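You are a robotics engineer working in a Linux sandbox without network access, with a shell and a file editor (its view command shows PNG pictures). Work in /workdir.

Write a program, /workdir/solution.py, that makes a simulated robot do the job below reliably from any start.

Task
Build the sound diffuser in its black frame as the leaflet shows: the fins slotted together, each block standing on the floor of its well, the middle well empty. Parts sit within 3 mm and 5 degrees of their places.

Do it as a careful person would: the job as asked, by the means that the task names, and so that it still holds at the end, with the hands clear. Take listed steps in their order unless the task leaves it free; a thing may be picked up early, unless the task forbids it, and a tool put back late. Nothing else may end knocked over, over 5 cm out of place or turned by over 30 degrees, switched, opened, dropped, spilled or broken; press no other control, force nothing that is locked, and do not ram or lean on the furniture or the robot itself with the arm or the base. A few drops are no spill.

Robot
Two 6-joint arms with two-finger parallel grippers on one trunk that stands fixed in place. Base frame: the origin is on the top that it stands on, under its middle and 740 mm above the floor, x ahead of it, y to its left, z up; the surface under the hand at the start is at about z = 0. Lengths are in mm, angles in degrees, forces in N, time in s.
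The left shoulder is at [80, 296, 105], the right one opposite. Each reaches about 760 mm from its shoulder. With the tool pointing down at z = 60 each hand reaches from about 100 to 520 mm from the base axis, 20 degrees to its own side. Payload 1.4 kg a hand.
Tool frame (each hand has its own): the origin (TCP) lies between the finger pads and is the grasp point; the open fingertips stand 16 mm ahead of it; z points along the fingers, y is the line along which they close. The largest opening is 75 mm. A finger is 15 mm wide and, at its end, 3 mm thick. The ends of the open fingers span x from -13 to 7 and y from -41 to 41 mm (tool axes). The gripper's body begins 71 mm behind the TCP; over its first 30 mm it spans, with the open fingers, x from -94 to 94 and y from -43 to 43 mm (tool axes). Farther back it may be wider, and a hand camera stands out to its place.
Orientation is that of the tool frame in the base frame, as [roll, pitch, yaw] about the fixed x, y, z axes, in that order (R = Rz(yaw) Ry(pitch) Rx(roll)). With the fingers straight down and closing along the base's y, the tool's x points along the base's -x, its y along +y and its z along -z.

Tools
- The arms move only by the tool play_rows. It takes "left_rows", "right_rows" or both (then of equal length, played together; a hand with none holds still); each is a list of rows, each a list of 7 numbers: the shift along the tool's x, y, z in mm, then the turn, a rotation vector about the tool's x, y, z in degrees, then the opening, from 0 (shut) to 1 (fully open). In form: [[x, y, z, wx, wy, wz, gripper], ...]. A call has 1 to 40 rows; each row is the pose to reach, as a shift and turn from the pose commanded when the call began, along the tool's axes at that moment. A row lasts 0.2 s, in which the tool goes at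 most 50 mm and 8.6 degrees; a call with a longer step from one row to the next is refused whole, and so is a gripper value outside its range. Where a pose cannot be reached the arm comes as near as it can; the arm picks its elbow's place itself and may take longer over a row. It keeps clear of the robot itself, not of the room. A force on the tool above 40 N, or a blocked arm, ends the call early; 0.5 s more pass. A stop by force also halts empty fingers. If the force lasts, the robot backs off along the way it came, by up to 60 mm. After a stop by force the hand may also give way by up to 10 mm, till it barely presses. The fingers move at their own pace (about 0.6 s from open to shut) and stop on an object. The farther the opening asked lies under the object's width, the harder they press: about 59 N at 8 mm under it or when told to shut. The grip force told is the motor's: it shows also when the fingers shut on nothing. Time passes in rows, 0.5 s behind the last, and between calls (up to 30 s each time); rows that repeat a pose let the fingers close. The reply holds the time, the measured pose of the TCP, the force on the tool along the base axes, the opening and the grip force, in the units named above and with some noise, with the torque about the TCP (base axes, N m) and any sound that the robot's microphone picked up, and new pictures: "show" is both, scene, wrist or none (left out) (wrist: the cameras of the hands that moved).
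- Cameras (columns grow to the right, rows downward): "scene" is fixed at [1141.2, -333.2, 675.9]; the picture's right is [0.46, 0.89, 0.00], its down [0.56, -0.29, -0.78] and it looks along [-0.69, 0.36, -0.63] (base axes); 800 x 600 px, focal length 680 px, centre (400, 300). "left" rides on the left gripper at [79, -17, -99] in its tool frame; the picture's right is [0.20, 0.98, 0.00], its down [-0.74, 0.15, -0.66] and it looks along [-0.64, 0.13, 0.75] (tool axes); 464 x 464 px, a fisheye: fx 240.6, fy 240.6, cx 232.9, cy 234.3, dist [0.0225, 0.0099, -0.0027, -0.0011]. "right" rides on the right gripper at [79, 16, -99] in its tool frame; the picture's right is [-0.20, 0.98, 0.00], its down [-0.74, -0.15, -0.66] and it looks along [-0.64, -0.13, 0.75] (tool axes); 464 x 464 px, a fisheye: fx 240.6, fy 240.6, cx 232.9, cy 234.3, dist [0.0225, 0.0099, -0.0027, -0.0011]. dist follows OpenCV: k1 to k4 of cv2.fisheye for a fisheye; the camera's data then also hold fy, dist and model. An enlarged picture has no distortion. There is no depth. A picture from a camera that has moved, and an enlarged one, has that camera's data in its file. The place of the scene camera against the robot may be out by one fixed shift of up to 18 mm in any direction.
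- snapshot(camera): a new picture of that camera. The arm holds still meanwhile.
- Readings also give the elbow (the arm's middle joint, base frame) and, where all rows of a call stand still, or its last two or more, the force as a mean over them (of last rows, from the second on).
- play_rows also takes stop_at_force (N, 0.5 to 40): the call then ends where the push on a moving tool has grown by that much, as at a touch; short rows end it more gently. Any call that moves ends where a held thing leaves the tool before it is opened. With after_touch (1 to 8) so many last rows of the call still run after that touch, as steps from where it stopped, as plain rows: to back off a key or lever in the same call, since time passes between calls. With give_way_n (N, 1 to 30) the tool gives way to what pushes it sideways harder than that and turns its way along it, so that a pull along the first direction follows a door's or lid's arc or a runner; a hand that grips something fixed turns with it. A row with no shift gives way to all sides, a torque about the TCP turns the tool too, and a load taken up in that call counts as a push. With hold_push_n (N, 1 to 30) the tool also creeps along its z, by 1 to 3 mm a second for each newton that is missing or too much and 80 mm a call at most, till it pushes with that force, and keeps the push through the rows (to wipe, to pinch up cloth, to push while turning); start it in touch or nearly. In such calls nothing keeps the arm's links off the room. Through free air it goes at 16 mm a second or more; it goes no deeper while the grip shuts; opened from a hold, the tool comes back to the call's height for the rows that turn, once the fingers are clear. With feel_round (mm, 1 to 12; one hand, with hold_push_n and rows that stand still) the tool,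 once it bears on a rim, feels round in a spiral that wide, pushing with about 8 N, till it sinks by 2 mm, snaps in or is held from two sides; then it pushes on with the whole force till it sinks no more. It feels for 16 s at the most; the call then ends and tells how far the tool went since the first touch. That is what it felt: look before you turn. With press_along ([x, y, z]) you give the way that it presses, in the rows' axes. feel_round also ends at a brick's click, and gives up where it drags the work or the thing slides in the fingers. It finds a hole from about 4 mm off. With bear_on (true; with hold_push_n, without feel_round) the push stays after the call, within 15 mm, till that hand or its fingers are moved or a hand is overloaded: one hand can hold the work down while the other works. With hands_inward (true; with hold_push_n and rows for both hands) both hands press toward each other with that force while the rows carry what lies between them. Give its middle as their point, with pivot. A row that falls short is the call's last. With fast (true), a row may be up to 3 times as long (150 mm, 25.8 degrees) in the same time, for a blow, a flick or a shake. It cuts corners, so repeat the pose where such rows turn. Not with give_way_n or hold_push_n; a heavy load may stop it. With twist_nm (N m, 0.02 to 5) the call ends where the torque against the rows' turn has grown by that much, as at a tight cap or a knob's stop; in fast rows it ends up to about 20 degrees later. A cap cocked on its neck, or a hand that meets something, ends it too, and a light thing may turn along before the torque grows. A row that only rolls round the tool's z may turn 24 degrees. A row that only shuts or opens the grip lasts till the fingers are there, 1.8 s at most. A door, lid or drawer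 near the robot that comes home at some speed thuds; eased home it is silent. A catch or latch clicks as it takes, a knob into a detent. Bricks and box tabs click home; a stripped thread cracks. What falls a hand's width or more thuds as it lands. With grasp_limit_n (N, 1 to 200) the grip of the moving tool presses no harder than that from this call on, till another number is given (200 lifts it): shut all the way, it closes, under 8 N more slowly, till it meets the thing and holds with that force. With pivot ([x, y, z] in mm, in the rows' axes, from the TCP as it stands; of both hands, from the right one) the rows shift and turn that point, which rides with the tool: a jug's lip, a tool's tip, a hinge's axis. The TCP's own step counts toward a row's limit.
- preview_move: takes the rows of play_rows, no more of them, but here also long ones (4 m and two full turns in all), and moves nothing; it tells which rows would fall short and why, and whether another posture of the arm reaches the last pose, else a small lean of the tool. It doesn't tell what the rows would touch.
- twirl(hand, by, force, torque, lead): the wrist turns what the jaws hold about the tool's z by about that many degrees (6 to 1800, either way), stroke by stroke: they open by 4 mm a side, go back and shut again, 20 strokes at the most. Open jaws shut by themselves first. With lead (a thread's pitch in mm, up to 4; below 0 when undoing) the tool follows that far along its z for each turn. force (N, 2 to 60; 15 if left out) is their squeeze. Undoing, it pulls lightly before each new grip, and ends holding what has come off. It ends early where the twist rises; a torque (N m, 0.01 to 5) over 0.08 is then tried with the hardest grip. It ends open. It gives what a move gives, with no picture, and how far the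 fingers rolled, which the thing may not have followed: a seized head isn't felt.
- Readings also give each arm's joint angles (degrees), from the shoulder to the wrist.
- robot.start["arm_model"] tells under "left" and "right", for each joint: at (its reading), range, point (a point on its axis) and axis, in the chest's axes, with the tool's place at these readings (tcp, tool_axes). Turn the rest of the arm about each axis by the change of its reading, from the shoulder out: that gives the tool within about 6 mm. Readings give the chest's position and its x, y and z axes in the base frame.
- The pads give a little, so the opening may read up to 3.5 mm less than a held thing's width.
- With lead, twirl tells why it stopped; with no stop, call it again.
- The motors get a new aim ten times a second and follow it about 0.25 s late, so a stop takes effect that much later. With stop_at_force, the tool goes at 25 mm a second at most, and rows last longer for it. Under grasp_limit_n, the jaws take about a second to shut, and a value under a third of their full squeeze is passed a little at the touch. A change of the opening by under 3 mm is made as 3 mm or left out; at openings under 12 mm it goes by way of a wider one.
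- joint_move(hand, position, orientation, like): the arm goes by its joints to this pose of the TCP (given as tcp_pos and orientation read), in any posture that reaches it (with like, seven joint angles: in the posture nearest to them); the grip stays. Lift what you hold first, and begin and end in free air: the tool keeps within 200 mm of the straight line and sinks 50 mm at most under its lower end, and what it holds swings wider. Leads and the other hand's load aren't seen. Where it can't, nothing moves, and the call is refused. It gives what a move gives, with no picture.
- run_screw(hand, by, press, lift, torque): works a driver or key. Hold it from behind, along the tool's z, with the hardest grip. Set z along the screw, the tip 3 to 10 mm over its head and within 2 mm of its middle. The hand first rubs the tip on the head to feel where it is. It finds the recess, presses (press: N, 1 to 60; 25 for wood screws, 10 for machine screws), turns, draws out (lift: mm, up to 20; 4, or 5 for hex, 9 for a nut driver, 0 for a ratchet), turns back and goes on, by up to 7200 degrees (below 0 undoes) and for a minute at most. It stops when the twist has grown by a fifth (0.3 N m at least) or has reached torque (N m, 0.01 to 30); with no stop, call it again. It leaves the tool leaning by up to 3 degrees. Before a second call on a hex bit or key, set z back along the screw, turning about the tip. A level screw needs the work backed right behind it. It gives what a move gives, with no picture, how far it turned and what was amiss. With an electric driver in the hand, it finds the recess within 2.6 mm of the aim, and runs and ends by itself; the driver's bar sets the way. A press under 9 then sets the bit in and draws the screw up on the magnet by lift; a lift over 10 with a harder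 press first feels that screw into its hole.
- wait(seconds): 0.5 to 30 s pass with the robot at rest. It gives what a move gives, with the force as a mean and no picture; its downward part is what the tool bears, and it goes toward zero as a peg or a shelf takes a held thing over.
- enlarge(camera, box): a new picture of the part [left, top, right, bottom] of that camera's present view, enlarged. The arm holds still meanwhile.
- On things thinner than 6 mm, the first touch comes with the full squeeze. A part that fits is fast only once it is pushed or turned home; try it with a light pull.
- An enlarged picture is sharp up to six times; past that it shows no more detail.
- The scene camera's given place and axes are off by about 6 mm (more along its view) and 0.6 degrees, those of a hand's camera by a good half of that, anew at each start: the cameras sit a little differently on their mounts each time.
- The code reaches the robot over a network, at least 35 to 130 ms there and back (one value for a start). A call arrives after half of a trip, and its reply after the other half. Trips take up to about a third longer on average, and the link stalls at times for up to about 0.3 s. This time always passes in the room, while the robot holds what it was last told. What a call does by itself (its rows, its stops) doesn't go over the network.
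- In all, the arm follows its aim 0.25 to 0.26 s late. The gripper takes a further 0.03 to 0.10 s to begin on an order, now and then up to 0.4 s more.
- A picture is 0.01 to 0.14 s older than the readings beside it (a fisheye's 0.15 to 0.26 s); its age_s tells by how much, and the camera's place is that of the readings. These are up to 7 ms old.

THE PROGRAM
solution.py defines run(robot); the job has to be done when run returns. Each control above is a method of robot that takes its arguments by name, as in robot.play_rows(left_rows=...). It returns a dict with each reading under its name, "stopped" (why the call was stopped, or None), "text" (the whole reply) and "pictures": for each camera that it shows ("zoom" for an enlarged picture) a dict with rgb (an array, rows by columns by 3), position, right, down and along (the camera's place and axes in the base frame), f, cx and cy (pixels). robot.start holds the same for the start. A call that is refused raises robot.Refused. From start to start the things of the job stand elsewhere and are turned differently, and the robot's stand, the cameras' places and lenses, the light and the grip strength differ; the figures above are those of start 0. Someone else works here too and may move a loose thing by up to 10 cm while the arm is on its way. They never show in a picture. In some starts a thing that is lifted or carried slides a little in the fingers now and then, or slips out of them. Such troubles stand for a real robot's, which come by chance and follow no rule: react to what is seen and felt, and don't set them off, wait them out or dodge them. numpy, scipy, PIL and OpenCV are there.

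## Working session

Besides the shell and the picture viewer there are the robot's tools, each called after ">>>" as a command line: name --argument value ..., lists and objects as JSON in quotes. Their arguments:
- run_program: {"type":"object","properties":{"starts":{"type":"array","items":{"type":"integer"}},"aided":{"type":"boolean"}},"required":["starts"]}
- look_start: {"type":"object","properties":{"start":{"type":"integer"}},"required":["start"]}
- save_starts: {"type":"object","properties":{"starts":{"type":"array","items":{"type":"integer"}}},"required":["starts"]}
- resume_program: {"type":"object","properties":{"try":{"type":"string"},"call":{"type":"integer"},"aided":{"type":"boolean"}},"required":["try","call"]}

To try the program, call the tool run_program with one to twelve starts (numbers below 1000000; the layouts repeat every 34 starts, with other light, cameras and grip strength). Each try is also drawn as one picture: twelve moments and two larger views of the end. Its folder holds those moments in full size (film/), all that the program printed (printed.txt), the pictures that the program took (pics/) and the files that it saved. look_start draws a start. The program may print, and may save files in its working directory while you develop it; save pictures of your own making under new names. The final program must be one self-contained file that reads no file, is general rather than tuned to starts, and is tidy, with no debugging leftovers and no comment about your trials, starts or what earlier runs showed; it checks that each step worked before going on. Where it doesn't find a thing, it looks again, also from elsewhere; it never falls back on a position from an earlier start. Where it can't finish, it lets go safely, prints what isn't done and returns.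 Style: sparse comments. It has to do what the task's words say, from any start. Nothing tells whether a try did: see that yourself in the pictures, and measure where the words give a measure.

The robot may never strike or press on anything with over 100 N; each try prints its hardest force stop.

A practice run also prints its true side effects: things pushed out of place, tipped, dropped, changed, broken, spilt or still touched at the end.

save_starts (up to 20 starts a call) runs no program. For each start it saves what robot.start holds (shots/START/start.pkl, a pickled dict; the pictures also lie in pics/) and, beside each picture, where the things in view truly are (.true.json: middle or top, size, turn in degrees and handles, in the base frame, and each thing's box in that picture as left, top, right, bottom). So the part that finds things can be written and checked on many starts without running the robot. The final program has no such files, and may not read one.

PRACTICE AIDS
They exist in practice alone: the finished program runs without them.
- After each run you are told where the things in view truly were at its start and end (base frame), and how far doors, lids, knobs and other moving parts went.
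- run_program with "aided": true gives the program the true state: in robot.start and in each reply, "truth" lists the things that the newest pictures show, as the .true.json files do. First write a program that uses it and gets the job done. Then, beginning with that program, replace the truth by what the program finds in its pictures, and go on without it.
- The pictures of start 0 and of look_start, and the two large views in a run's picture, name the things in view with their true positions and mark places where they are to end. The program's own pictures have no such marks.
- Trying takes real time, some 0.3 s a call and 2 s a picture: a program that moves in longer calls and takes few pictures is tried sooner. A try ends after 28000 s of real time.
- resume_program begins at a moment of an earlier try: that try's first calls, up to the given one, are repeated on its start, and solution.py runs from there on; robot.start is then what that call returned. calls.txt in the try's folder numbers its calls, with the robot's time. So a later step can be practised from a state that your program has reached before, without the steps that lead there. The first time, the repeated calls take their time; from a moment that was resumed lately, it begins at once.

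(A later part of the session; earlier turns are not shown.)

View /workdir/tmp/m0.jpg

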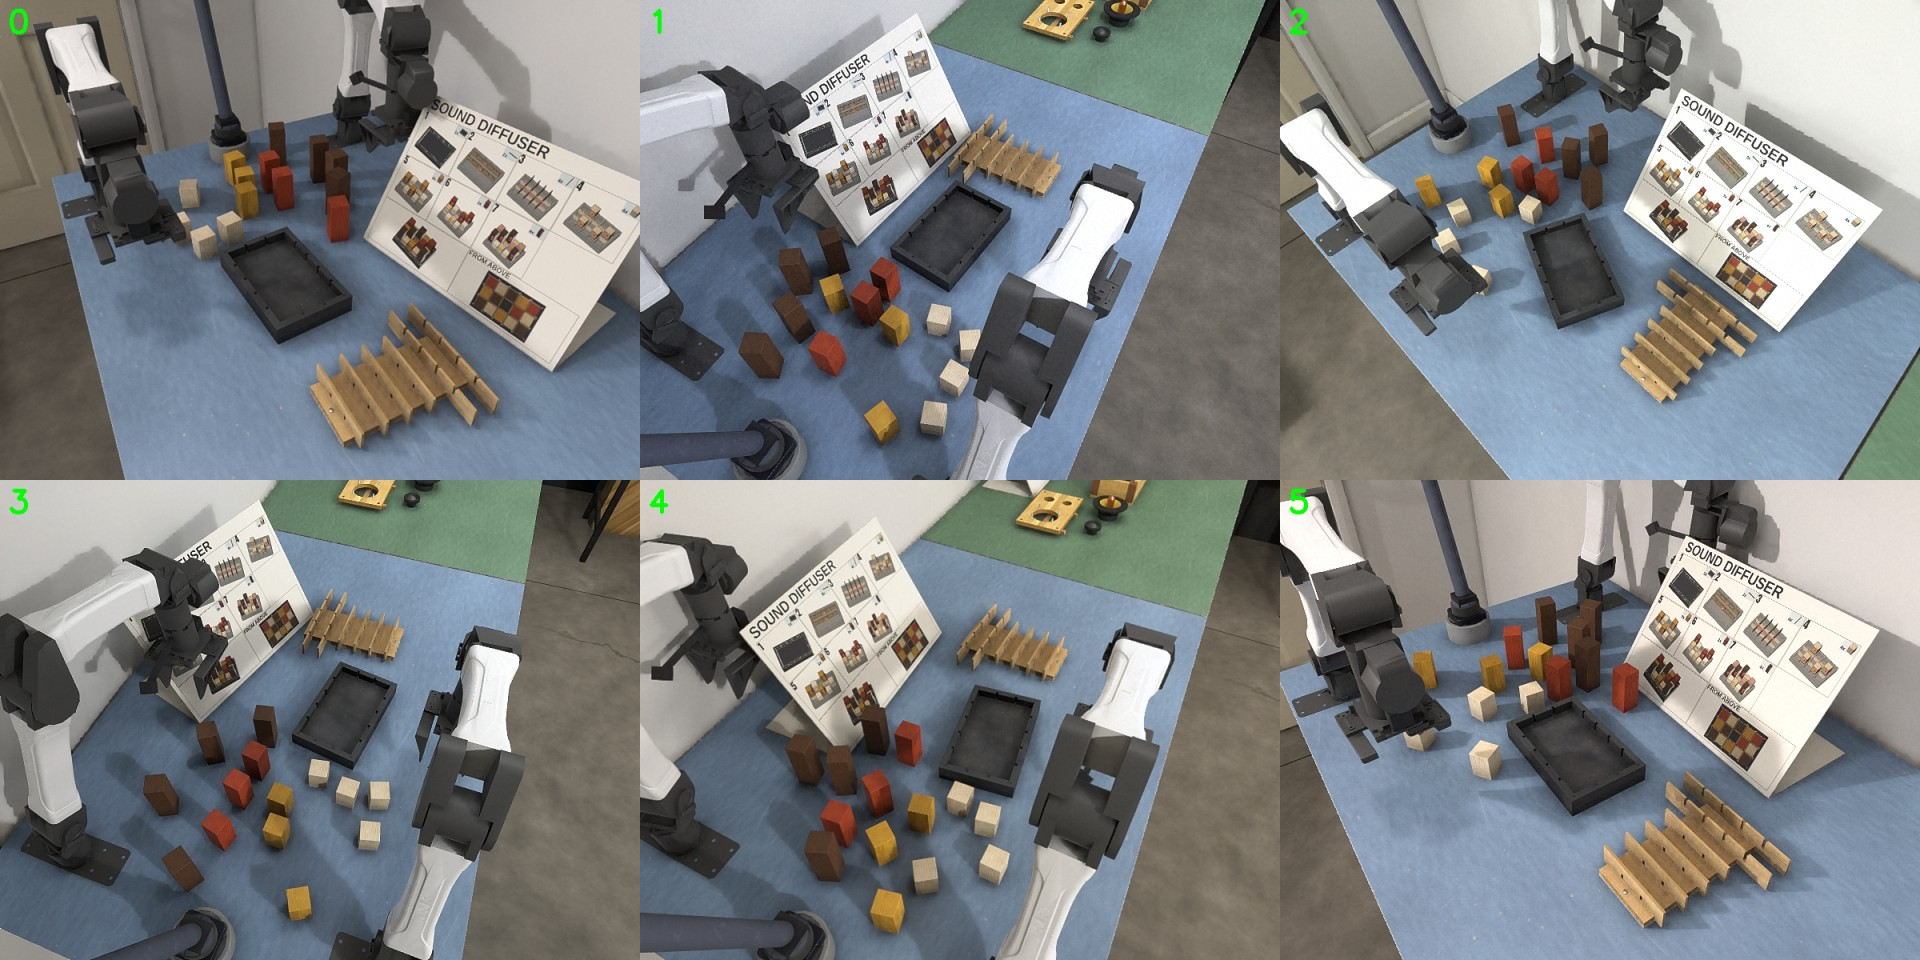

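View /workdir/tmp/m1.jpg

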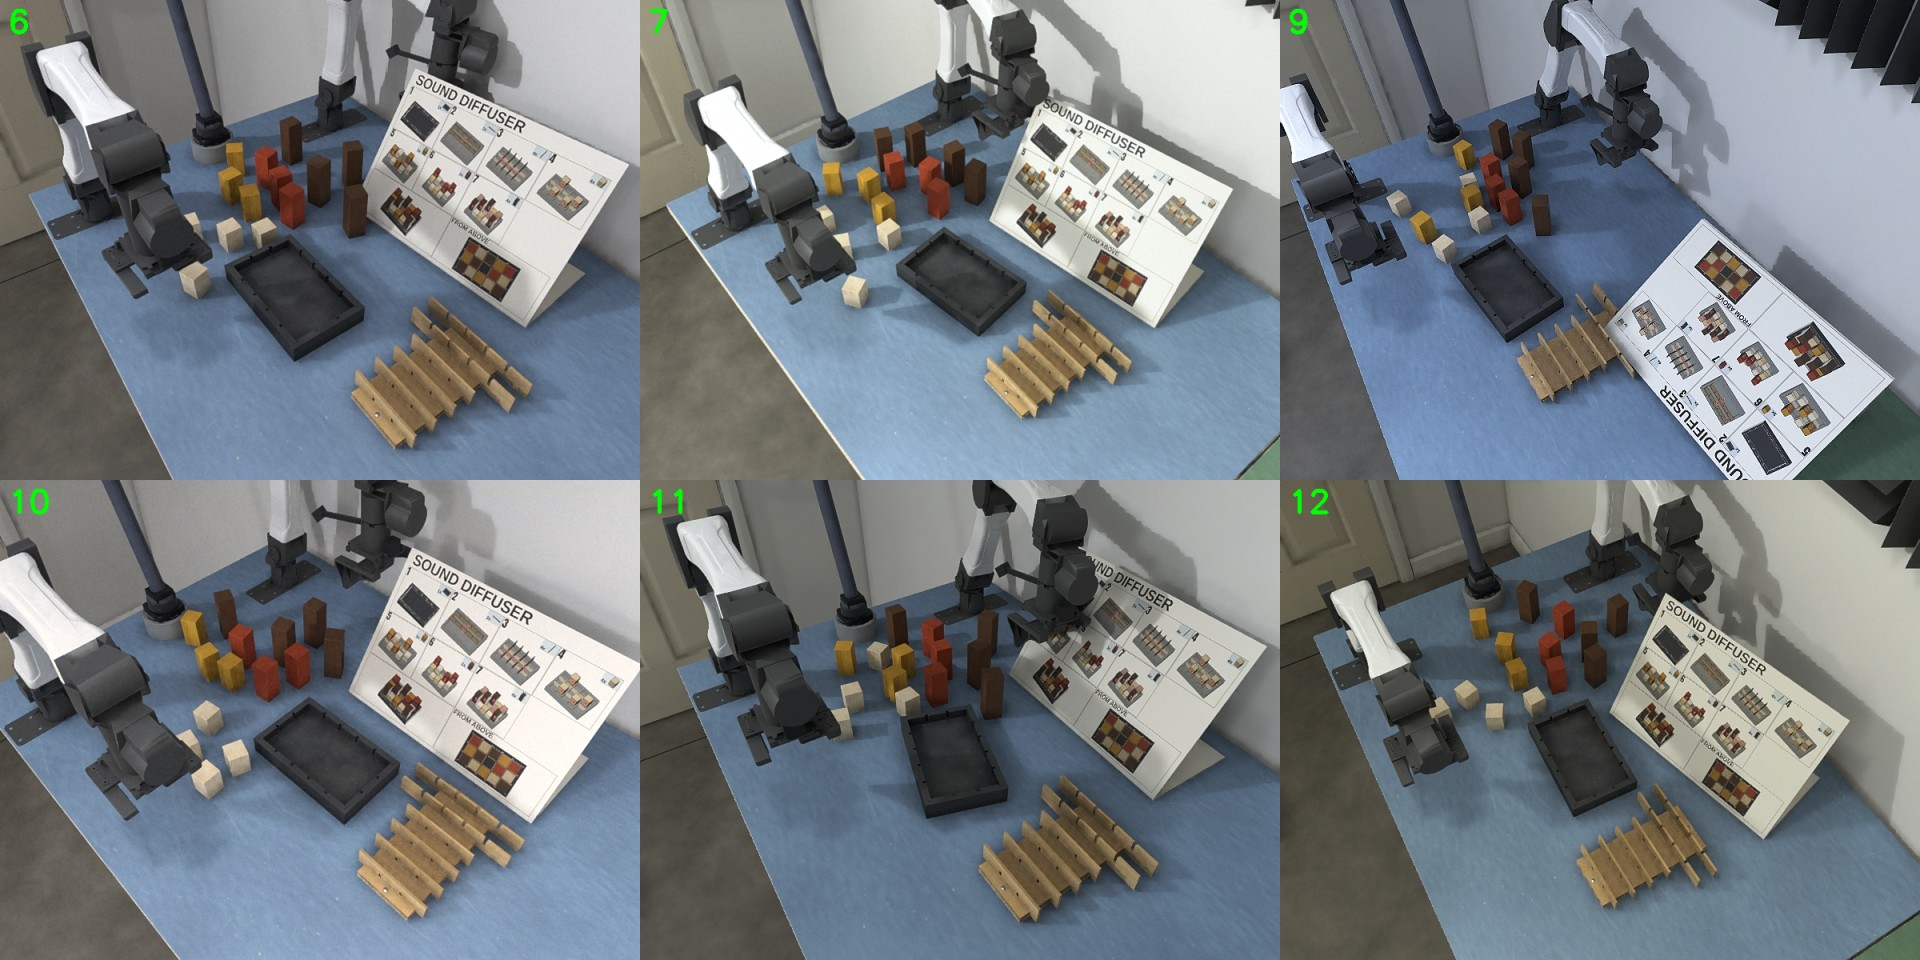

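View /workdir/tmp/m3.jpg

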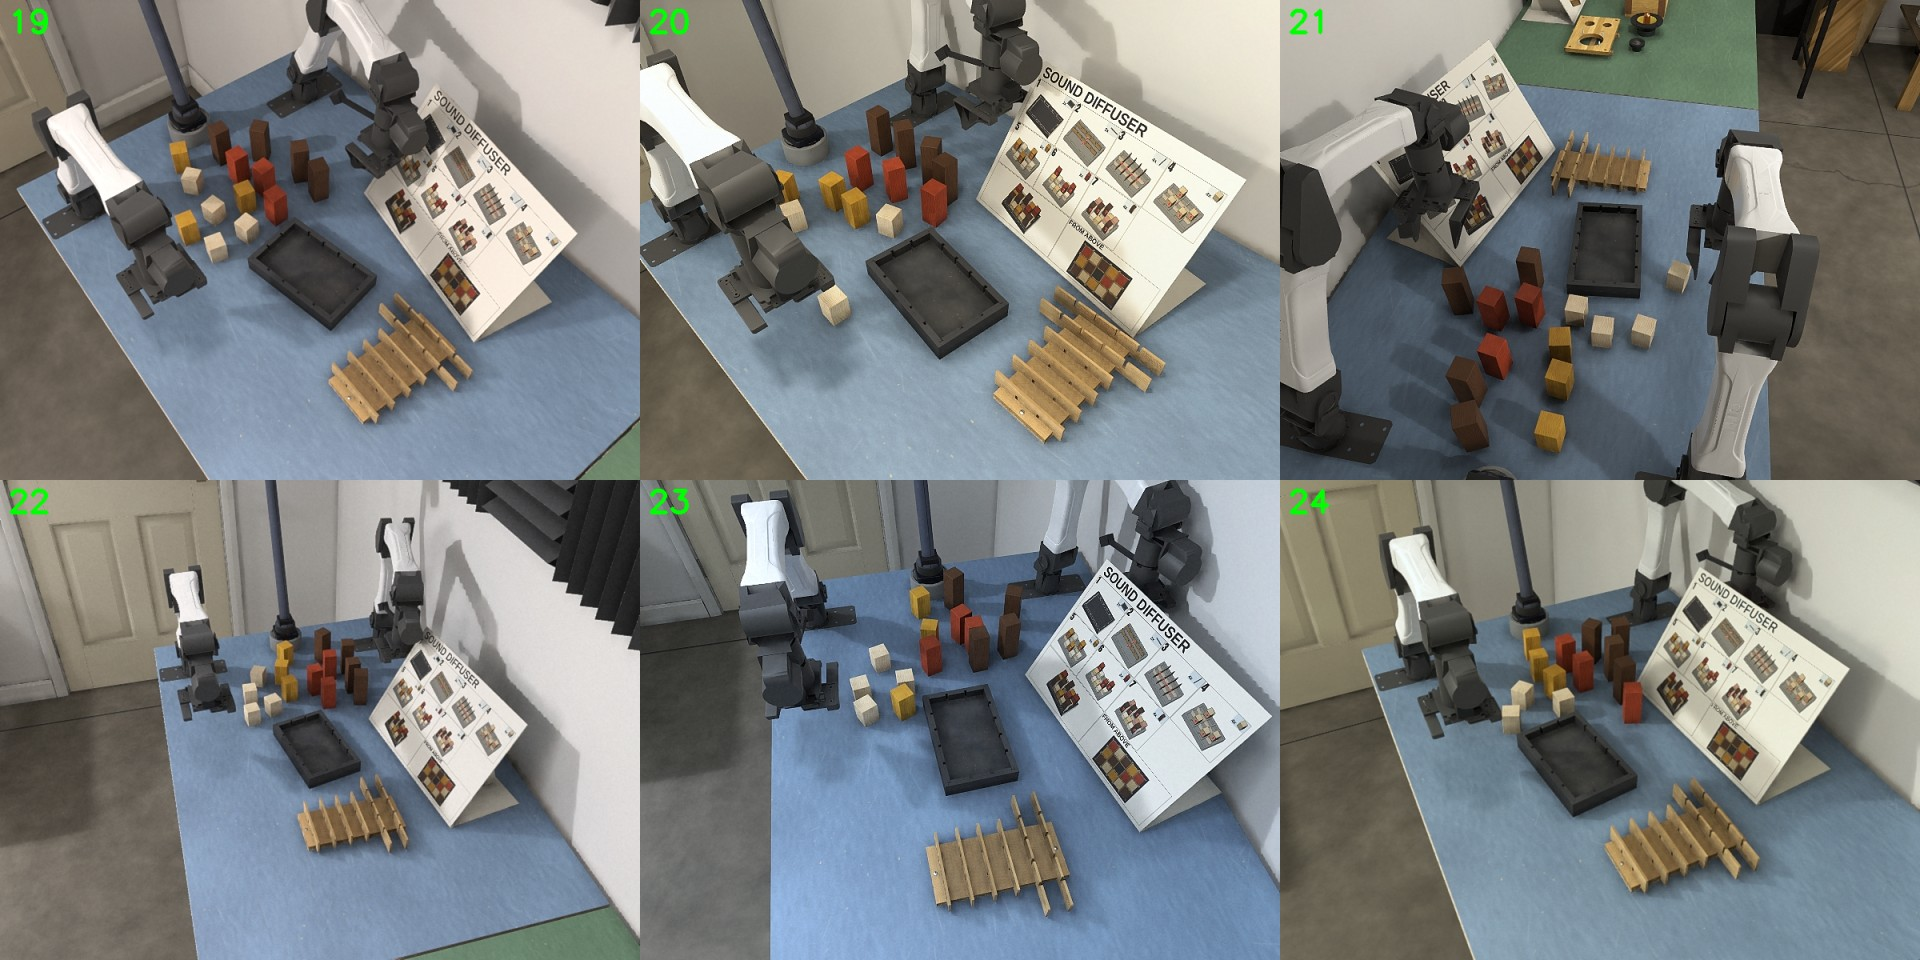

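```bash
cd /workdir; cat > solution.py <<'E'
import numpy as np
def run(robot):
    for box in ([450,110,800,470],[570,320,700,440],[480,140,640,270],[620,190,790,320],[470,200,680,350],[260,270,460,440],[380,370,640,570],[210,140,450,330]):
        r=robot.enlarge(camera='scene',box=box)
        p=r['pictures']['zoom']
        print(list(r.keys()), {k:(v if k!='rgb' else v.shape) for k,v in p.items()})
    print(r['text'])
    print(robot.start.get('truth'))
    print(r.get('truth'))
    print([a for a in dir(robot) if not a.startswith('_')])
E
```

```text
(no output)
```

>>> run_program --starts '[0]' --aided true

```text
start 0: the program ran to its end; ended at 1 s after 8 calls; force stops 0; side effects: none; picture: runs/004_start0/film.png
truly, at the start (base frame, mm): diffuser frame middle [489.0, -79.0, 18.0], turned 5.0 degrees; long fin middle [760.0, 37.0, 22.0], turned 0.0 degrees; long fin middle [760.0, 75.0, 22.0], turned 0.0 degrees; short fin middle [760.0, -115.0, 22.0], turned 0.0 degrees; short fin middle [760.0, -77.0, 22.0], turned 0.0 degrees; short fin middle [760.0, -39.0, 22.0], turned 0.0 degrees; short fin middle [760.0, -1.0, 22.0], turned 0.0 degrees; maple diffuser block middle [335.0, -172.0, 25.0], turned 7.0 degrees; maple diffuser block middle [269.0, -200.0, 25.0], turned 3.0 degrees; maple diffuser block middle [157.0, -147.0, 25.0], turned -20.0 degrees; maple diffuser block middle [313.0, -112.0, 25.0], turned 12.0 degrees; bamboo diffuser block middle [251.0, -53.0, 34.0], turned 0.0 degrees; bamboo diffuser block middle [193.0, -33.0, 34.0], turned -8.0 degrees; bamboo diffuser block middle [120.0, -29.0, 34.0], turned 9.0 degrees; padauk diffuser block middle [405.0, 77.0, 43.0], turned -14.0 degrees; padauk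 diffuser block middle [258.0, 27.0, 43.0], turned -8.0 degrees
truly, at the end (base frame, mm): diffuser frame middle [489.0, -79.0, 18.0], turned 5.0 degrees; long fin middle [760.0, 37.0, 22.0], turned 0.0 degrees; long fin middle [760.0, 75.0, 22.0], turned 0.0 degrees; short fin middle [760.0, -115.0, 22.0], turned 0.0 degrees; short fin middle [760.0, -77.0, 22.0], turned 0.0 degrees; short fin middle [760.0, -39.0, 22.0], turned 0.0 degrees; short fin middle [760.0, -1.0, 22.0], turned 0.0 degrees; maple diffuser block middle [335.0, -172.0, 25.0], turned 7.0 degrees; maple diffuser block middle [269.0, -200.0, 25.0], turned 3.0 degrees; maple diffuser block middle [157.0, -147.0, 25.0], turned -20.0 degrees; maple diffuser block middle [313.0, -112.0, 25.0], turned 12.0 degrees; bamboo diffuser block middle [251.0, -53.0, 34.0], turned 0.0 degrees; bamboo diffuser block middle [193.0, -33.0, 34.0], turned -8.0 degrees; bamboo diffuser block middle [120.0, -29.0, 34.0], turned 9.0 degrees; padauk diffuser block middle [405.0, 77.0, 43.0], turned -14.0 degrees; padauk diffuser block middle [258.0, 27.0, 43.0], turned -8.0 degrees
 43.0], 'size': [36.0, 36.0, 86.0], 'yaw': -14.0, 'tilt': 0, 'foot_top_z': [0.0, 86.0]}, {'name': 'padauk diffuser block', 'centre': [258.0, 27.0, 43.0], 'size': [36.0, 36.0, 86.0], 'yaw': -8.0, 'tilt': 0, 'foot_top_z': [0.0, 86.0]}]
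[{'name': 'diffuser frame', 'centre': [489.0, -79.0, 18.0], 'size': [225.0, 143.0, 36.0], 'yaw': 5.0, 'tilt': 0, 'foot_top_z': [0.0, 36.0]}, {'name': 'long fin', 'centre': [760.0, 37.0, 22.0], 'size': [210.0, 4.0, 34.0], 'yaw': 0.0, 'tilt': 0, 'foot_top_z': [5.0, 39.0]}, {'name': 'long fin', 'centre': [760.0, 75.0, 22.0], 'size': [210.0, 4.0, 34.0], 'yaw': 0.0, 'tilt': 0, 'foot_top_z': [5.0, 39.0]}, {'name': 'short fin', 'centre': [760.0, -115.0, 22.0], 'size': [128.0, 4.0, 34.0], 'yaw': 0.0, 'tilt': 0, 'foot_top_z': [5.0, 39.0]}, {'name': 'short fin', 'centre': [760.0, -77.0, 22.0], 'size': [128.0, 4.0, 34.0], 'yaw': 0.0, 'tilt': 0, 'foot_top_z': [5.0, 39.0]}, {'name': 'short fin', 'centre': [760.0, -39.0, 22.0], 'size': [128.0, 4.0, 34.0], 'yaw': 0.0, 'tilt': 0, 'foot_top_z': [5.0, 39.0]}, {'name': 'short fin', 'centre': [760.0, -1.0, 22.0], 'size': [128.0, 4.0, 34.0], 'yaw': 0.0, 'tilt': 0, 'foot_top_z': [5.0, 39.0]}, {'name': 'maple diffuser block', 'centre': [335.0, -172.0, 25.0], 'size': [36.0, 36.0, 50.0], 'yaw': 7.0, 'tilt': 0, 'foot_top_z': [0.0, 50.0]}, {'name': 'maple diffuser block', 'centre': [269.0, -200.0, 25.0], 'size': [36.0, 36.0, 50.0], 'yaw': 3.0, 'tilt': 0, 'foot_top_z': [0.0, 50.0]}, {'name': 'maple diffuser block', 'centre': [157.0, -147.0, 25.0], 'size': [36.0, 36.0, 50.0], 'yaw': -20.0, 'tilt': 0, 'foot_top_z': [0.0, 50.0]}, {'name': 'maple diffuser block', 'centre': [313.0, -112.0, 25.0], 'size': [36.0, 36.0, 50.0], 'yaw': 12.0, 'tilt': 0, 'foot_top_z': [0.0, 50.0]}, {'name': 'bamboo diffuser block', 'centre': [251.0, -53.0, 34.0], 'size': [36.0, 36.0, 68.0], 'yaw': 0.0, 'tilt': 0, 'foot_top_z': [0.0, 68.0]}, {'name': 'bamboo diffuser block', 'centre': [193.0, -33.0, 34.0], 'size': [36.0, 36.0, 68.0], 'yaw': -8.0, 'tilt': 0, 'foot_top_z': [0.0,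 68.0]}, {'name': 'bamboo diffuser block', 'centre': [120.0, -29.0, 34.0], 'size': [36.0, 36.0, 68.0], 'yaw': 9.0, 'tilt': 0, 'foot_top_z': [0.0, 68.0]}, {'name': 'padauk diffuser block', 'centre': [405.0, 77.0, 43.0], 'size': [36.0, 36.0, 86.0], 'yaw': -14.0, 'tilt': 0, 'foot_top_z': [0.0, 86.0]}, {'name': 'padauk diffuser block', 'centre': [258.0, 27.0, 43.0], 'size': [36.0, 36.0, 86.0], 'yaw': -8.0, 'tilt': 0, 'foot_top_z': [0.0, 86.0]}]
['Refused', 'start']
```

```bash
cd /workdir; ls -R runs/004_start0; cat runs/004_start0/calls.txt; head -c 2500 runs/004_start0/printed.txt
```

```text
runs/004_start0:
calls.txt
film
film.png
pics
printed.txt
solution.py

runs/004_start0/film:
00_0s.png
01_0s.png
02_0s.png
03_0s.png
04_0s.png
05_0s.png
06_1s.png
07_1s.png
08_1s.png
09_1s.png
10_1s.png
11_1s.png

runs/004_start0/pics:
000_left.json
000_left.png
000_right.json
000_right.png
000_scene.json
000_scene.png
001_zoom.json
001_zoom.png
002_zoom.json
002_zoom.png
003_zoom.json
003_zoom.png
004_zoom.json
004_zoom.png
005_zoom.json
005_zoom.png
006_zoom.json
006_zoom.png
007_zoom.json
007_zoom.png
008_zoom.json
008_zoom.png
1 0.1 s enlarge
2 0.2 s enlarge
3 0.2 s enlarge
4 0.3 s enlarge
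5 0.4 s enlarge
6 0.6 s enlarge
7 0.7 s enlarge
8 0.7 s enlarge
['stopped', 'text', '1.67 times; it has an f, cx and cy of its own', 'truth', 'pictures'] {'position': array([1141.2, -333.2,  675.9]), 'right': array([0.4635, 0.8861, 0.    ]), 'down': array([ 0.5583, -0.292 , -0.7765]), 'along': array([-0.6881,  0.3599, -0.6301]), 'f': 1132.7, 'cx': 133.3, 'cy': 316.7, 'age_s': 0.046, 'rgb': (600, 800, 3)}
['stopped', 'text', '5.00 times; it has an f, cx and cy of its own', 'truth', 'pictures'] {'position': array([1141.2, -333.2,  675.9]), 'right': array([0.4635, 0.8861, 0.    ]), 'down': array([ 0.5583, -0.292 , -0.7765]), 'along': array([-0.6881,  0.3599, -0.6301]), 'f': 3398.2, 'cx': -775.0, 'cy': -100.0, 'age_s': 0.037, 'rgb': (600, 800, 3)}
['stopped', 'text', '4.62 times; it has an f, cx and cy of its own', 'truth', 'pictures'] {'position': array([1141.2, -333.2,  675.9]), 'right': array([0.4635, 0.8861, 0.    ]), 'down': array([ 0.5583, -0.292 , -0.7765]), 'along': array([-0.6881,  0.3599, -0.6301]), 'f': 3136.8, 'cx': -338.5, 'cy': 738.5, 'age_s': 0.027, 'rgb': (600, 800, 3)}
['stopped', 'text', '4.62 times; it has an f, cx and cy of its own', 'truth', 'pictures'] {'position': array([1141.2, -333.2,  675.9]), 'right': array([0.4635, 0.8861, 0.    ]), 'down': array([ 0.5583, -0.292 , -0.7765]), 'along': array([-0.6881,  0.3599, -0.6301]), 'f': 3136.8, 'cx': -1007.7, 'cy': 507.7, 'age_s': 0.027, 'rgb': (600, 800, 3)}
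['stopped', 'text', '3.81 times; it has an f, cx and cy of its own', 'truth', 'pictures'] {'position': array([1141.2, -333.2,  675.9]), 'right': array([0.4635, 0.8861, 0.    ]), 'down': array([ 0.5583, -0.292 , -0.7765]), 'along': array([-0.6881,  0.3599, -0.6301]), 'f': 2589.1, 'cx': -266.7, 'cy': 395.2, 'age_s': 0.017, 'rgb': (600, 800, 3)}
['stopped', 'text', '3.53 times; it has an f, cx and cy of its own', 'truth', 'pictures'] {'position': array([1141.2, -333.2,  675.9]), 'right': array([0.4635, 0.8861, 0.    ]), 'down': array([ 0.5583, -0.292 , -0.7765]), 'along': array([-0.6881,  0.3599, -0.6301]), 'f': 2398.7, 'cx': 541.2, 'cy': 105.9, 'age_s': 0.028, 'rgb': (600, 800, 3)}
['stopped', 'text', '3.00 times; it has an f, cx and cy of its own', 'truth', 'pictures'] {'position': array([1141.2, -333.2,  675.9]), 'right': array([0.4635, 0.8861, 0.    ]), 'down': array([ 0.5583, -0.292 , -0.7765]), 'along': array([-0.6881,  0.3599, -0.6301]), 'f': 2038.9, 'cx': 70.0, 'cy': -210.0, 'age_s': 0.038, 'rgb': (600, 800, 3)}
['stopped', 'text', '3.16 times; it has an f, cx and cy of its own', 'truth', 'picture
```

View /workdir/runs/004_start0/pics/001_zoom.png

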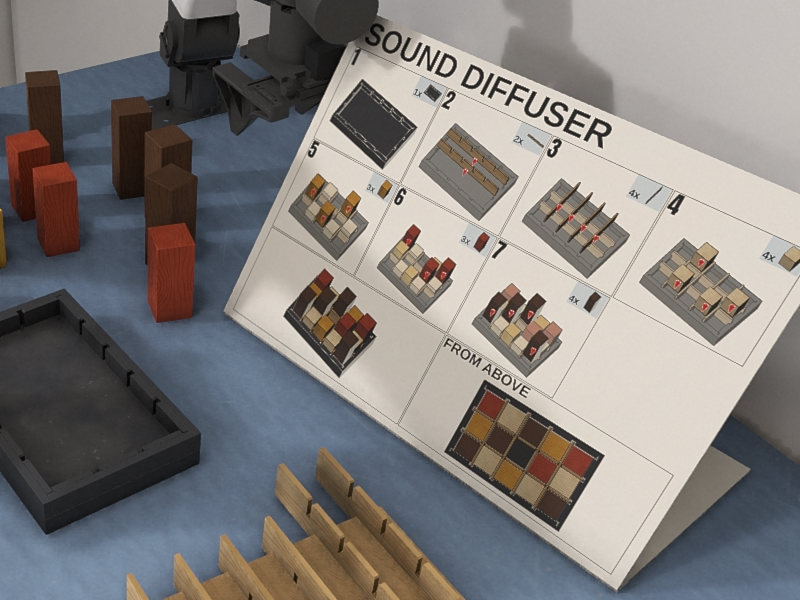

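View /workdir/runs/004_start0/pics/002_zoom.png

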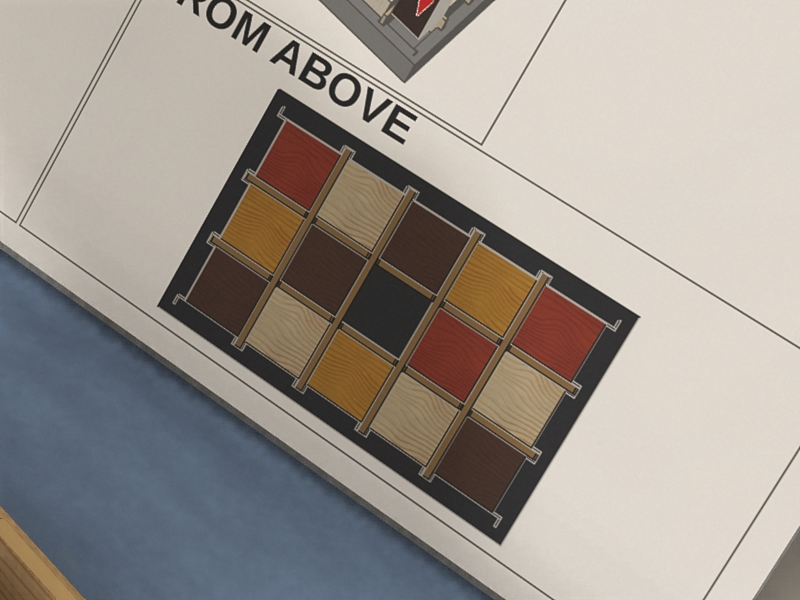

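View /workdir/runs/004_start0/pics/006_zoom.png

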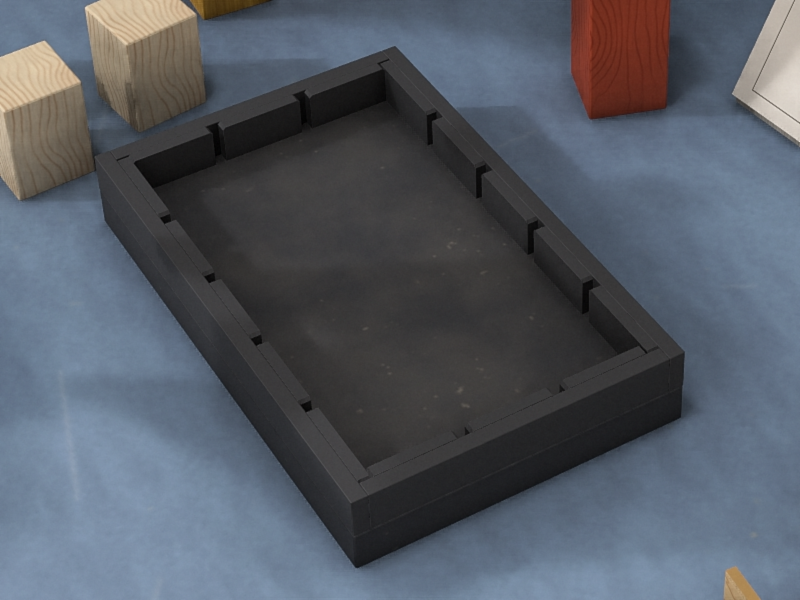

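View /workdir/runs/004_start0/pics/007_zoom.png

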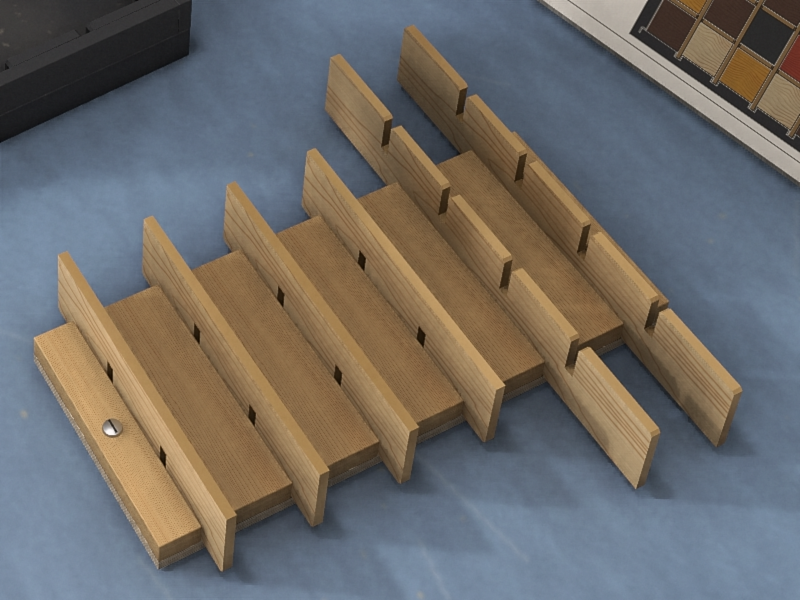

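View /workdir/runs/004_start0/film.png

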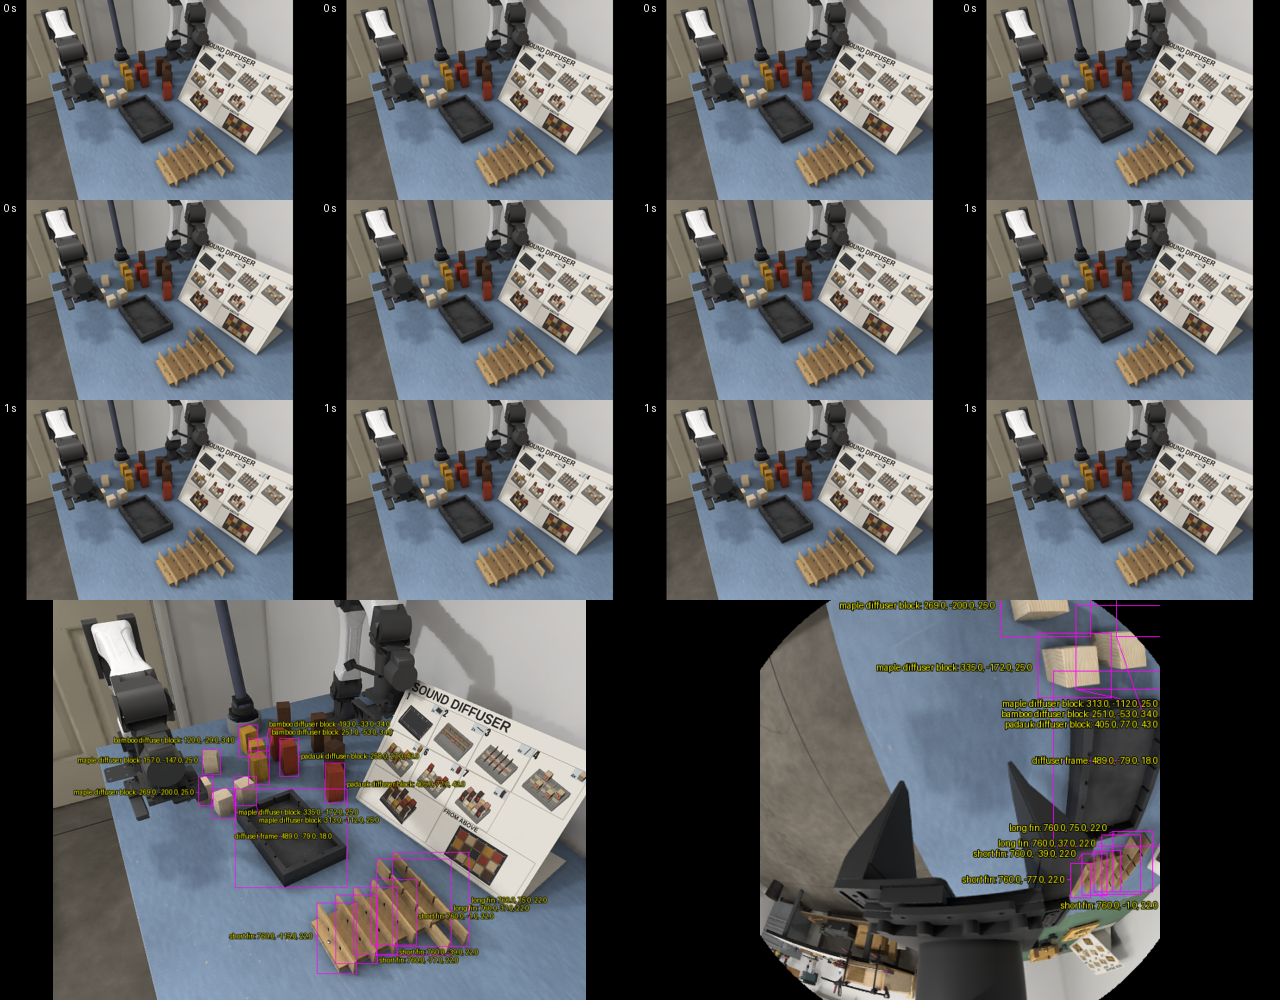

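```bash
cd /workdir
cat > solution.py <<'E'
import numpy as np
from scipy.spatial.transform import Rotation as Ro
def run(robot):
    def shot(r):
        p=robot.start['pictures']['scene']
        R=Ro.from_euler('xyz',r['right_orientation'],degrees=True).as_matrix()
        X=np.array(r['right_tcp_pos'])-R[:,2]*70-p['position']
        u=p['f']*X@p['right']/(X@p['along'])+400; v=p['f']*X@p['down']/(X@p['along'])+300
        robot.enlarge(camera='scene',box=[int(u-140),int(v-105),int(u+140),int(v+105)])
    def show(r): print(r['text'],'\n')
    r=robot.play_rows(right_rows=[[0,0,-40,0,0,0,1],[0,0,-80,0,0,0,1],[0,0,-120,0,0,0,1]]); show(r)
    cam=np.array(robot.start['pictures']['scene']['position'])
    P=np.array([560,-200,330.])
    d=cam-P; d/=np.linalg.norm(d)
    side=np.cross([0,0,1],d); side/=np.linalg.norm(side)
    dn=np.cross(side,d)
    if dn[2]>0: dn=-dn
    for name,z,y in (('x',dn,side),('y',dn,d),('y2',dn,-d),('z',d,side)):
        R=np.stack([np.cross(y,z),y,z],1)
        try:
            r=robot.joint_move(hand='right',position=list(P),orientation=list(Ro.from_matrix(R).as_euler('xyz',degrees=True)))
        except robot.Refused as e:
            print(name,e); continue
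        print(name,Ro.from_matrix(R).as_euler('xyz',degrees=True)); show(r)
        shot(r)
        r=robot.play_rows(right_rows=[[0,0,0,0,0,0,0.15]]*3); show(r)
        shot(r)
        r=robot.play_rows(right_rows=[[0,0,0,0,0,0,1]]*3)
    print(robot.preview_move(right_rows=[[0,0,100,0,0,0,1],[0,0,400,0,0,0,1]]))
E
```

```text
(no output)
```

>>> run_program --starts '[0]'

```text
start 0: the program ran to its end; ended at 1 s after 6 calls; force stops 0; side effects: none; picture: runs/005_start0/film.png
truly, at the start (base frame, mm): diffuser frame middle [489.0, -79.0, 18.0], turned 5.0 degrees; long fin middle [760.0, 37.0, 22.0], turned 0.0 degrees; long fin middle [760.0, 75.0, 22.0], turned 0.0 degrees; short fin middle [760.0, -115.0, 22.0], turned 0.0 degrees; short fin middle [760.0, -77.0, 22.0], turned 0.0 degrees; short fin middle [760.0, -39.0, 22.0], turned 0.0 degrees; short fin middle [760.0, -1.0, 22.0], turned 0.0 degrees; maple diffuser block middle [335.0, -172.0, 25.0], turned 7.0 degrees; maple diffuser block middle [269.0, -200.0, 25.0], turned 3.0 degrees; maple diffuser block middle [157.0, -147.0, 25.0], turned -20.0 degrees; maple diffuser block middle [313.0, -112.0, 25.0], turned 12.0 degrees; bamboo diffuser block middle [251.0, -53.0, 34.0], turned 0.0 degrees; bamboo diffuser block middle [193.0, -33.0, 34.0], turned -8.0 degrees; bamboo diffuser block middle [120.0, -29.0, 34.0], turned 9.0 degrees; padauk diffuser block middle [405.0, 77.0, 43.0], turned -14.0 degrees; padauk diffuser block middle [258.0, 27.0, 43.0], turned -8.0 degrees
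truly, at the end (base frame, mm): diffuser frame middle [489.0, -79.0, 18.0], turned 5.0 degrees; long fin middle [760.0, 37.0, 22.0], turned 0.0 degrees; long fin middle [760.0, 75.0, 22.0], turned 0.0 degrees; short fin middle [760.0, -115.0, 22.0], turned 0.0 degrees; short fin middle [760.0, -77.0, 22.0], turned 0.0 degrees; short fin middle [760.0, -39.0, 22.0], turned 0.0 degrees; short fin middle [760.0, -1.0, 22.0], turned 0.0 degrees; maple diffuser block middle [335.0, -172.0, 25.0], turned 7.0 degrees; maple diffuser block middle [269.0, -200.0, 25.0], turned 3.0 degrees; maple diffuser block middle [157.0, -147.0, 25.0], turned -20.0 degrees; maple diffuser block middle [313.0, -112.0, 25.0], turned 12.0 degrees; bamboo diffuser block middle [251.0, -53.0, 34.0], turned 0.0 degrees; bamboo diffuser block middle [193.0, -33.0, 34.0], turned -8.0 degrees; bamboo diffuser block middle [120.0, -29.0, 34.0], turned 9.0 degrees; padauk diffuser block middle [405.0, 77.0, 43.0], turned -14.0 degrees; padauk diffuser block middle [258.0, 27.0, 43.0], turned -8.0 degrees
t: 0.8
left_tcp_pos: [299.7, 242.3, 122.7]
left_orientation: [-179.4, -0.2, 179.9]
left_ft_force: [0.0, 0.4, -0.4]
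left_ft_torque: [-0.03, 0.02, 0.0]
left_finger_gap: 75.1
left_gripper_force: 0.2
left_joint angles: [11.1, 3.8, 0.0, 101.3, 75.0, 89.4, 11.0]
left_elbow: [96.9, 292.9, 367.8]
right_tcp_pos: [400.1, -294.8, 151.1]
right_orientation: [179.3, 0.2, 179.8]
right_ft_force: [3.6, 0.6, 2.2]
right_ft_torque: [0.02, 0.06, 0.01]
right_finger_gap: 75.1
right_gripper_force: 0.1
right_joint angles: [0.4, 26.0, 0.0, 66.5, 87.3, 89.3, 0.7]
right_elbow: [195.9, -299.2, 342.1]
right hand out of reach, approached as far as the arm can: row 1 (row 1: joint 4 at its end (1 is at the shoulder); short by 12.0 mm and 0.0 degrees)
right joints allow a turn about the tool's z of: [120.0, -120.0]
chest position: [0.0, 0.0, 105.0]
chest axes: [[1.0, 0.0, 0.0], [0.0, 1.0, 0.0], [0.0, 0.0, 1.0]] 

x it found no way there; nothing moved
y it found no way there; nothing moved
y2 it found no way there; nothing moved
z it found no way there; nothing moved
{'stopped': None, 'text': 'every row is in reach', 'every row is in reach': '', 'pictures': {}}
```

```bash
cd /workdir; cat > tmp/fitkin.py <<'E'
import pickle,numpy as np,os
np.set_printoptions(precision=2,suppress=True)
from scipy.spatial.transform import Rotation as Ro
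for s in (0,1,17):
  d=pickle.load(open(f'shots/{s}/start.pkl','rb'))
  for h in ('left','right'):
    m=d['arm_model'][h]
    idx=[0,1,3,4,5,6]
    P=np.array(m['point'])[idx];A=np.array(m['axis'])[idx];q=np.array(m['at'])[idx]
    q0=np.array([0,0,90,90,90,0.])
    tcp=np.array(m['tcp']);R=np.array(m['tool_axes']).T
    for i in range(6):
        Q=Ro.from_rotvec(A[i]*np.radians(q0[i]-q[i])).as_matrix()
        for j in range(i+1,6): P[j]=Q@(P[j]-P[i])+P[i];A[j]=Q@A[j]
        tcp=Q@(tcp-P[i])+P[i];R=Q@R
    print(s,h);print(np.hstack([P,A]));print(tcp,R.ravel())
E
python3 tmp/fitkin.py
```

```text
0 left
[[ 60.   300.   -40.9    0.     0.    -1.  ]
 [ 79.98 299.97   0.     0.     1.     0.  ]
 [ 80.01 299.95 264.08   0.     1.    -0.  ]
 [325.04 299.95 324.01   0.     1.    -0.  ]
 [364.55 300.   250.05   1.    -0.    -0.  ]
 [325.01 300.   214.71   0.    -0.     1.  ]]
[281.02 300.05  83.67] [-1. -0. -0. -0.  1.  0.  0.  0. -1.]
0 right
[[  60.   -300.    -40.9     0.      0.      1.  ]
 [  80.   -299.96   -0.      0.      1.      0.  ]
 [  79.96 -300.01  264.05    0.      1.      0.  ]
 [ 324.99 -299.98  324.04    0.      1.      0.  ]
 [ 364.48 -299.99  250.07   -1.      0.     -0.  ]
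 [ 324.94 -300.04  214.72    0.     -0.     -1.  ]]
[ 280.98 -300.07   83.76] [-1. -0.  0. -0.  1. -0. -0. -0. -1.]
1 left
[[ 60.   300.   -40.9    0.     0.    -1.  ]
 [ 79.98 299.96   0.    -0.     1.     0.  ]
 [ 80.04 300.02 264.01  -0.     1.    -0.  ]
 [325.04 300.01 324.04  -0.     1.    -0.  ]
 [364.49 300.04 250.06   1.     0.    -0.  ]
 [325.03 300.02 214.74   0.     0.     1.  ]]
[280.96 299.97  83.68] [-1.  0. -0. -0.  1. -0.  0. -0. -1.]
1 right
[[  60.   -300.    -40.9     0.      0.      1.  ]
 [  80.   -299.98   -0.      0.      1.      0.  ]
 [  79.97 -299.99  264.01    0.      1.     -0.  ]
 [ 324.98 -300.03  324.04    0.      1.     -0.  ]
 [ 364.52 -299.96  250.     -1.      0.      0.  ]
 [ 324.99 -300.04  214.71   -0.     -0.     -1.  ]]
[ 280.93 -300.03   83.77] [-1. -0. -0.  0.  1. -0.  0. -0. -1.]
17 left
[[ 60.   300.   -40.9    0.     0.    -1.  ]
 [ 80.   300.     0.     0.     1.     0.  ]
 [ 79.96 299.96 264.06   0.     1.    -0.  ]
 [325.   299.97 324.03   0.     1.    -0.  ]
 [364.45 299.94 250.04   1.    -0.     0.  ]
 [324.95 300.01 214.77  -0.     0.     1.  ]]
[281.05 299.93  83.75] [-1.  0.  0.  0.  1. -0. -0. -0. -1.]
17 right
[[  60.   -300.    -40.9     0.      0.      1.  ]
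 [  80.   -299.97   -0.      0.      1.      0.  ]
 [  79.98 -300.    264.06    0.      1.     -0.  ]
 [ 324.99 -300.01  324.05    0.      1.     -0.  ]
 [ 364.48 -300.04  250.06   -1.      0.     -0.  ]
 [ 324.97 -300.04  214.75    0.     -0.     -1.  ]]
[ 280.96 -300.05   83.7 ] [-1.  0.  0.  0.  1. -0.  0. -0. -1.]
```

```bash
cd /workdir; mkdir -p src; cat > src/kin.py <<'E'
import math

import cv2
import numpy as np
from scipy.spatial.transform import Rotation

EX, EY, EZ = np.eye(3)


def rot(axis, degrees):
    return Rotation.from_rotvec(np.asarray(axis, float) * math.radians(degrees)).as_matrix()


def pose(R=None, p=(0, 0, 0)):
    T = np.eye(4)
    if R is not None:
        T[:3, :3] = R
    T[:3, 3] = p
    return T


def inv(T):
    return pose(T[:3, :3].T, -T[:3, :3].T @ T[:3, 3])


def apply(T, P):
    return np.asarray(P, float) @ T[:3, :3].T + T[:3, 3]


def rotvec(R):
    return np.degrees(Rotation.from_matrix(R).as_rotvec())


def tool_axes(heading, tilt):
    """Fingers leaning by tilt from straight down toward heading, closing on a level line."""
    return rot(EZ, heading) @ rot(EY, -tilt) @ np.diag([-1.0, 1.0, -1.0])


LOW = np.array([-148, -88, 14, -88, 2, -118.0])
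HIGH = np.array([173, 118, 175, 88, 178, 118.0])


def joints(T, hand='right'):
    """Joint angles for a tool pose and the stretch (mm) left in the arm."""
    side = -1 if hand == 'right' else 1
    x, z = T[:3, 0], T[:3, 2]
    w = T[:3, 3] - 166.3 * z - 44 * x - (60, 300 * side, 105)
    az = math.atan2(w[1], w[0])
    er = np.array([math.cos(az), math.sin(az), 0])
    et = np.array([-er[1], er[0], 0])
    lean = math.atan2(z @ er, -z[2])
    r = math.hypot(w[0], w[1]) - 20 - 74 * math.sin(lean)
    h = w[2] + 74 * math.cos(lean)
    d = math.hypot(r, h)
    a, b = 264.0, 252.24
    bend = math.acos(np.clip((d * d - a * a - b * b) / (2 * a * b), -1, 1))
    q2 = math.degrees(math.atan2(r, h) - math.atan2(b * math.sin(bend), a + b * math.cos(bend)))
    q3 = math.degrees(bend) + 13.76
    q4 = 180 - math.degrees(lean) - q2 - q3
    q5 = 90 + side * math.degrees(math.asin(np.clip(z @ et, -1, 1)))
    x0 = -(math.cos(lean) * er + math.sin(lean) * EZ)
    q6 = -side * math.degrees(math.atan2(np.cross(x0, x) @ z, x0 @ x))
    return np.array([-side * math.degrees(az), q2, q3, q4, q5, q6]), a + b - d


def margin(T, hand='right'):
    q, stretch = joints(T, hand)
    return min((q - LOW).min(), (HIGH - q).min()) if stretch > 0 else stretch
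E
cat > tmp/t1.py <<'E'
import sys;sys.path.insert(0,'src')
from kin import *
import pickle
np.set_printoptions(precision=1,suppress=True)
for s in (0,17,4):
  d=pickle.load(open(f'shots/{s}/start.pkl','rb'))
  for h in ('left','right'):
    T=pose(Rotation.from_euler('xyz',d[h+'_orientation'],degrees=True).as_matrix(),d[h+'_tcp_pos'])
    print(joints(T,h),d[h+'_joint angles'])
for h in ('right','left'):
 for (x,y) in ((696,-115),(696,-77),(696,-39),(696,-1),(655,37),(655,75)):
  for th in range(20,91):
    R=tool_axes(0,th); tip=np.array([x+9,y,30.]); T=pose(R,tip-16*R[:,2])
    q,st=joints(T,h)
    if st>3:
        print(h,x,y,th,q,'cam',apply(T,[79,16,-99]));break
E
python3 tmp/t1.py
```

```text
(array([ 11.2,   3.8, 101.2,  75.1,  89.4,  11. ]), 143.05019417892316) [11.2, 3.8, 0.0, 101.3, 75.0, 89.4, 11.0]
(array([ 0.5, 26. , 73.6, 81.5, 89.4,  0.7]), 68.75311799433007) [0.5, 26.0, 0.0, 73.6, 81.4, 89.4, 0.6]
(array([ 0.5, -9.7, 74.1, 88.2, 90.7, -0.1]), 69.88884949328855) [0.6, -9.7, 0.0, 74.1, 88.1, 90.7, 0.0]
(array([ 0.5, 25.2, 73.6, 81.5, 89.5,  0.7]), 68.76658194717089) [0.5, 25.3, 0.0, 73.5, 81.5, 89.5, 0.7]
(array([-15.1,   2.9,  99.7,  77.2,  89.5, -15.3]), 138.56388146713596) [-15.1, 2.9, 0.0, 99.8, 77.2, 89.5, -15.3]
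(array([ 0.5, 26.1, 73.5, 81.5, 89.3,  0.8]), 68.64493170915506) [0.5, 26.1, 0.0, 73.6, 81.5, 89.3, 0.8]
right 696 -115 48 [ 18.9  69.1  26.3  38.2 104.   12.9] cam [566.7 -99.   48.2]
right 696 -77 52 [ 22.9  68.7  29.6  32.  107.8  14.6] cam [565.7 -61.   38.5]
right 696 -39 56 [ 26.7  71.5  26.8  28.8 111.9  15.7] cam [565.5 -23.   28.8]
right 696 -1 62 [ 30.6  72.3  29.5  19.8 116.7  15.5] cam [566.4  15.   14.2]
right 655 37 58 [ 35.5  71.5  27.6  28.4 119.5  20.7] cam [524.6  53.   23.9]
right 655 75 66 [ 39.5  73.8  29.3  16.9 125.5  18.5] cam [526.8  91.    4.6]
left 696 -77 80 [ 38.5  81.9  26.6  -5.8 127.9   7.9] cam [578.  -61.  -27.8]
left 696 -39 69 [ 34.6  76.8  26.4  11.8 122.1  13.9] cam [569.3 -23.   -2.5]
left 696 -1 62 [ 30.8  73.2  27.7  20.8 116.9  15.6] cam [566.4  15.   14.2]
left 655 37 47 [ 27.7  68.2  27.1  41.2 109.9  19.7] cam [526.   53.   50.7]
left 655 75 43 [ 23.7  66.3  28.6  44.6 105.9  17.8] cam [527.8  91.   60.2]
```

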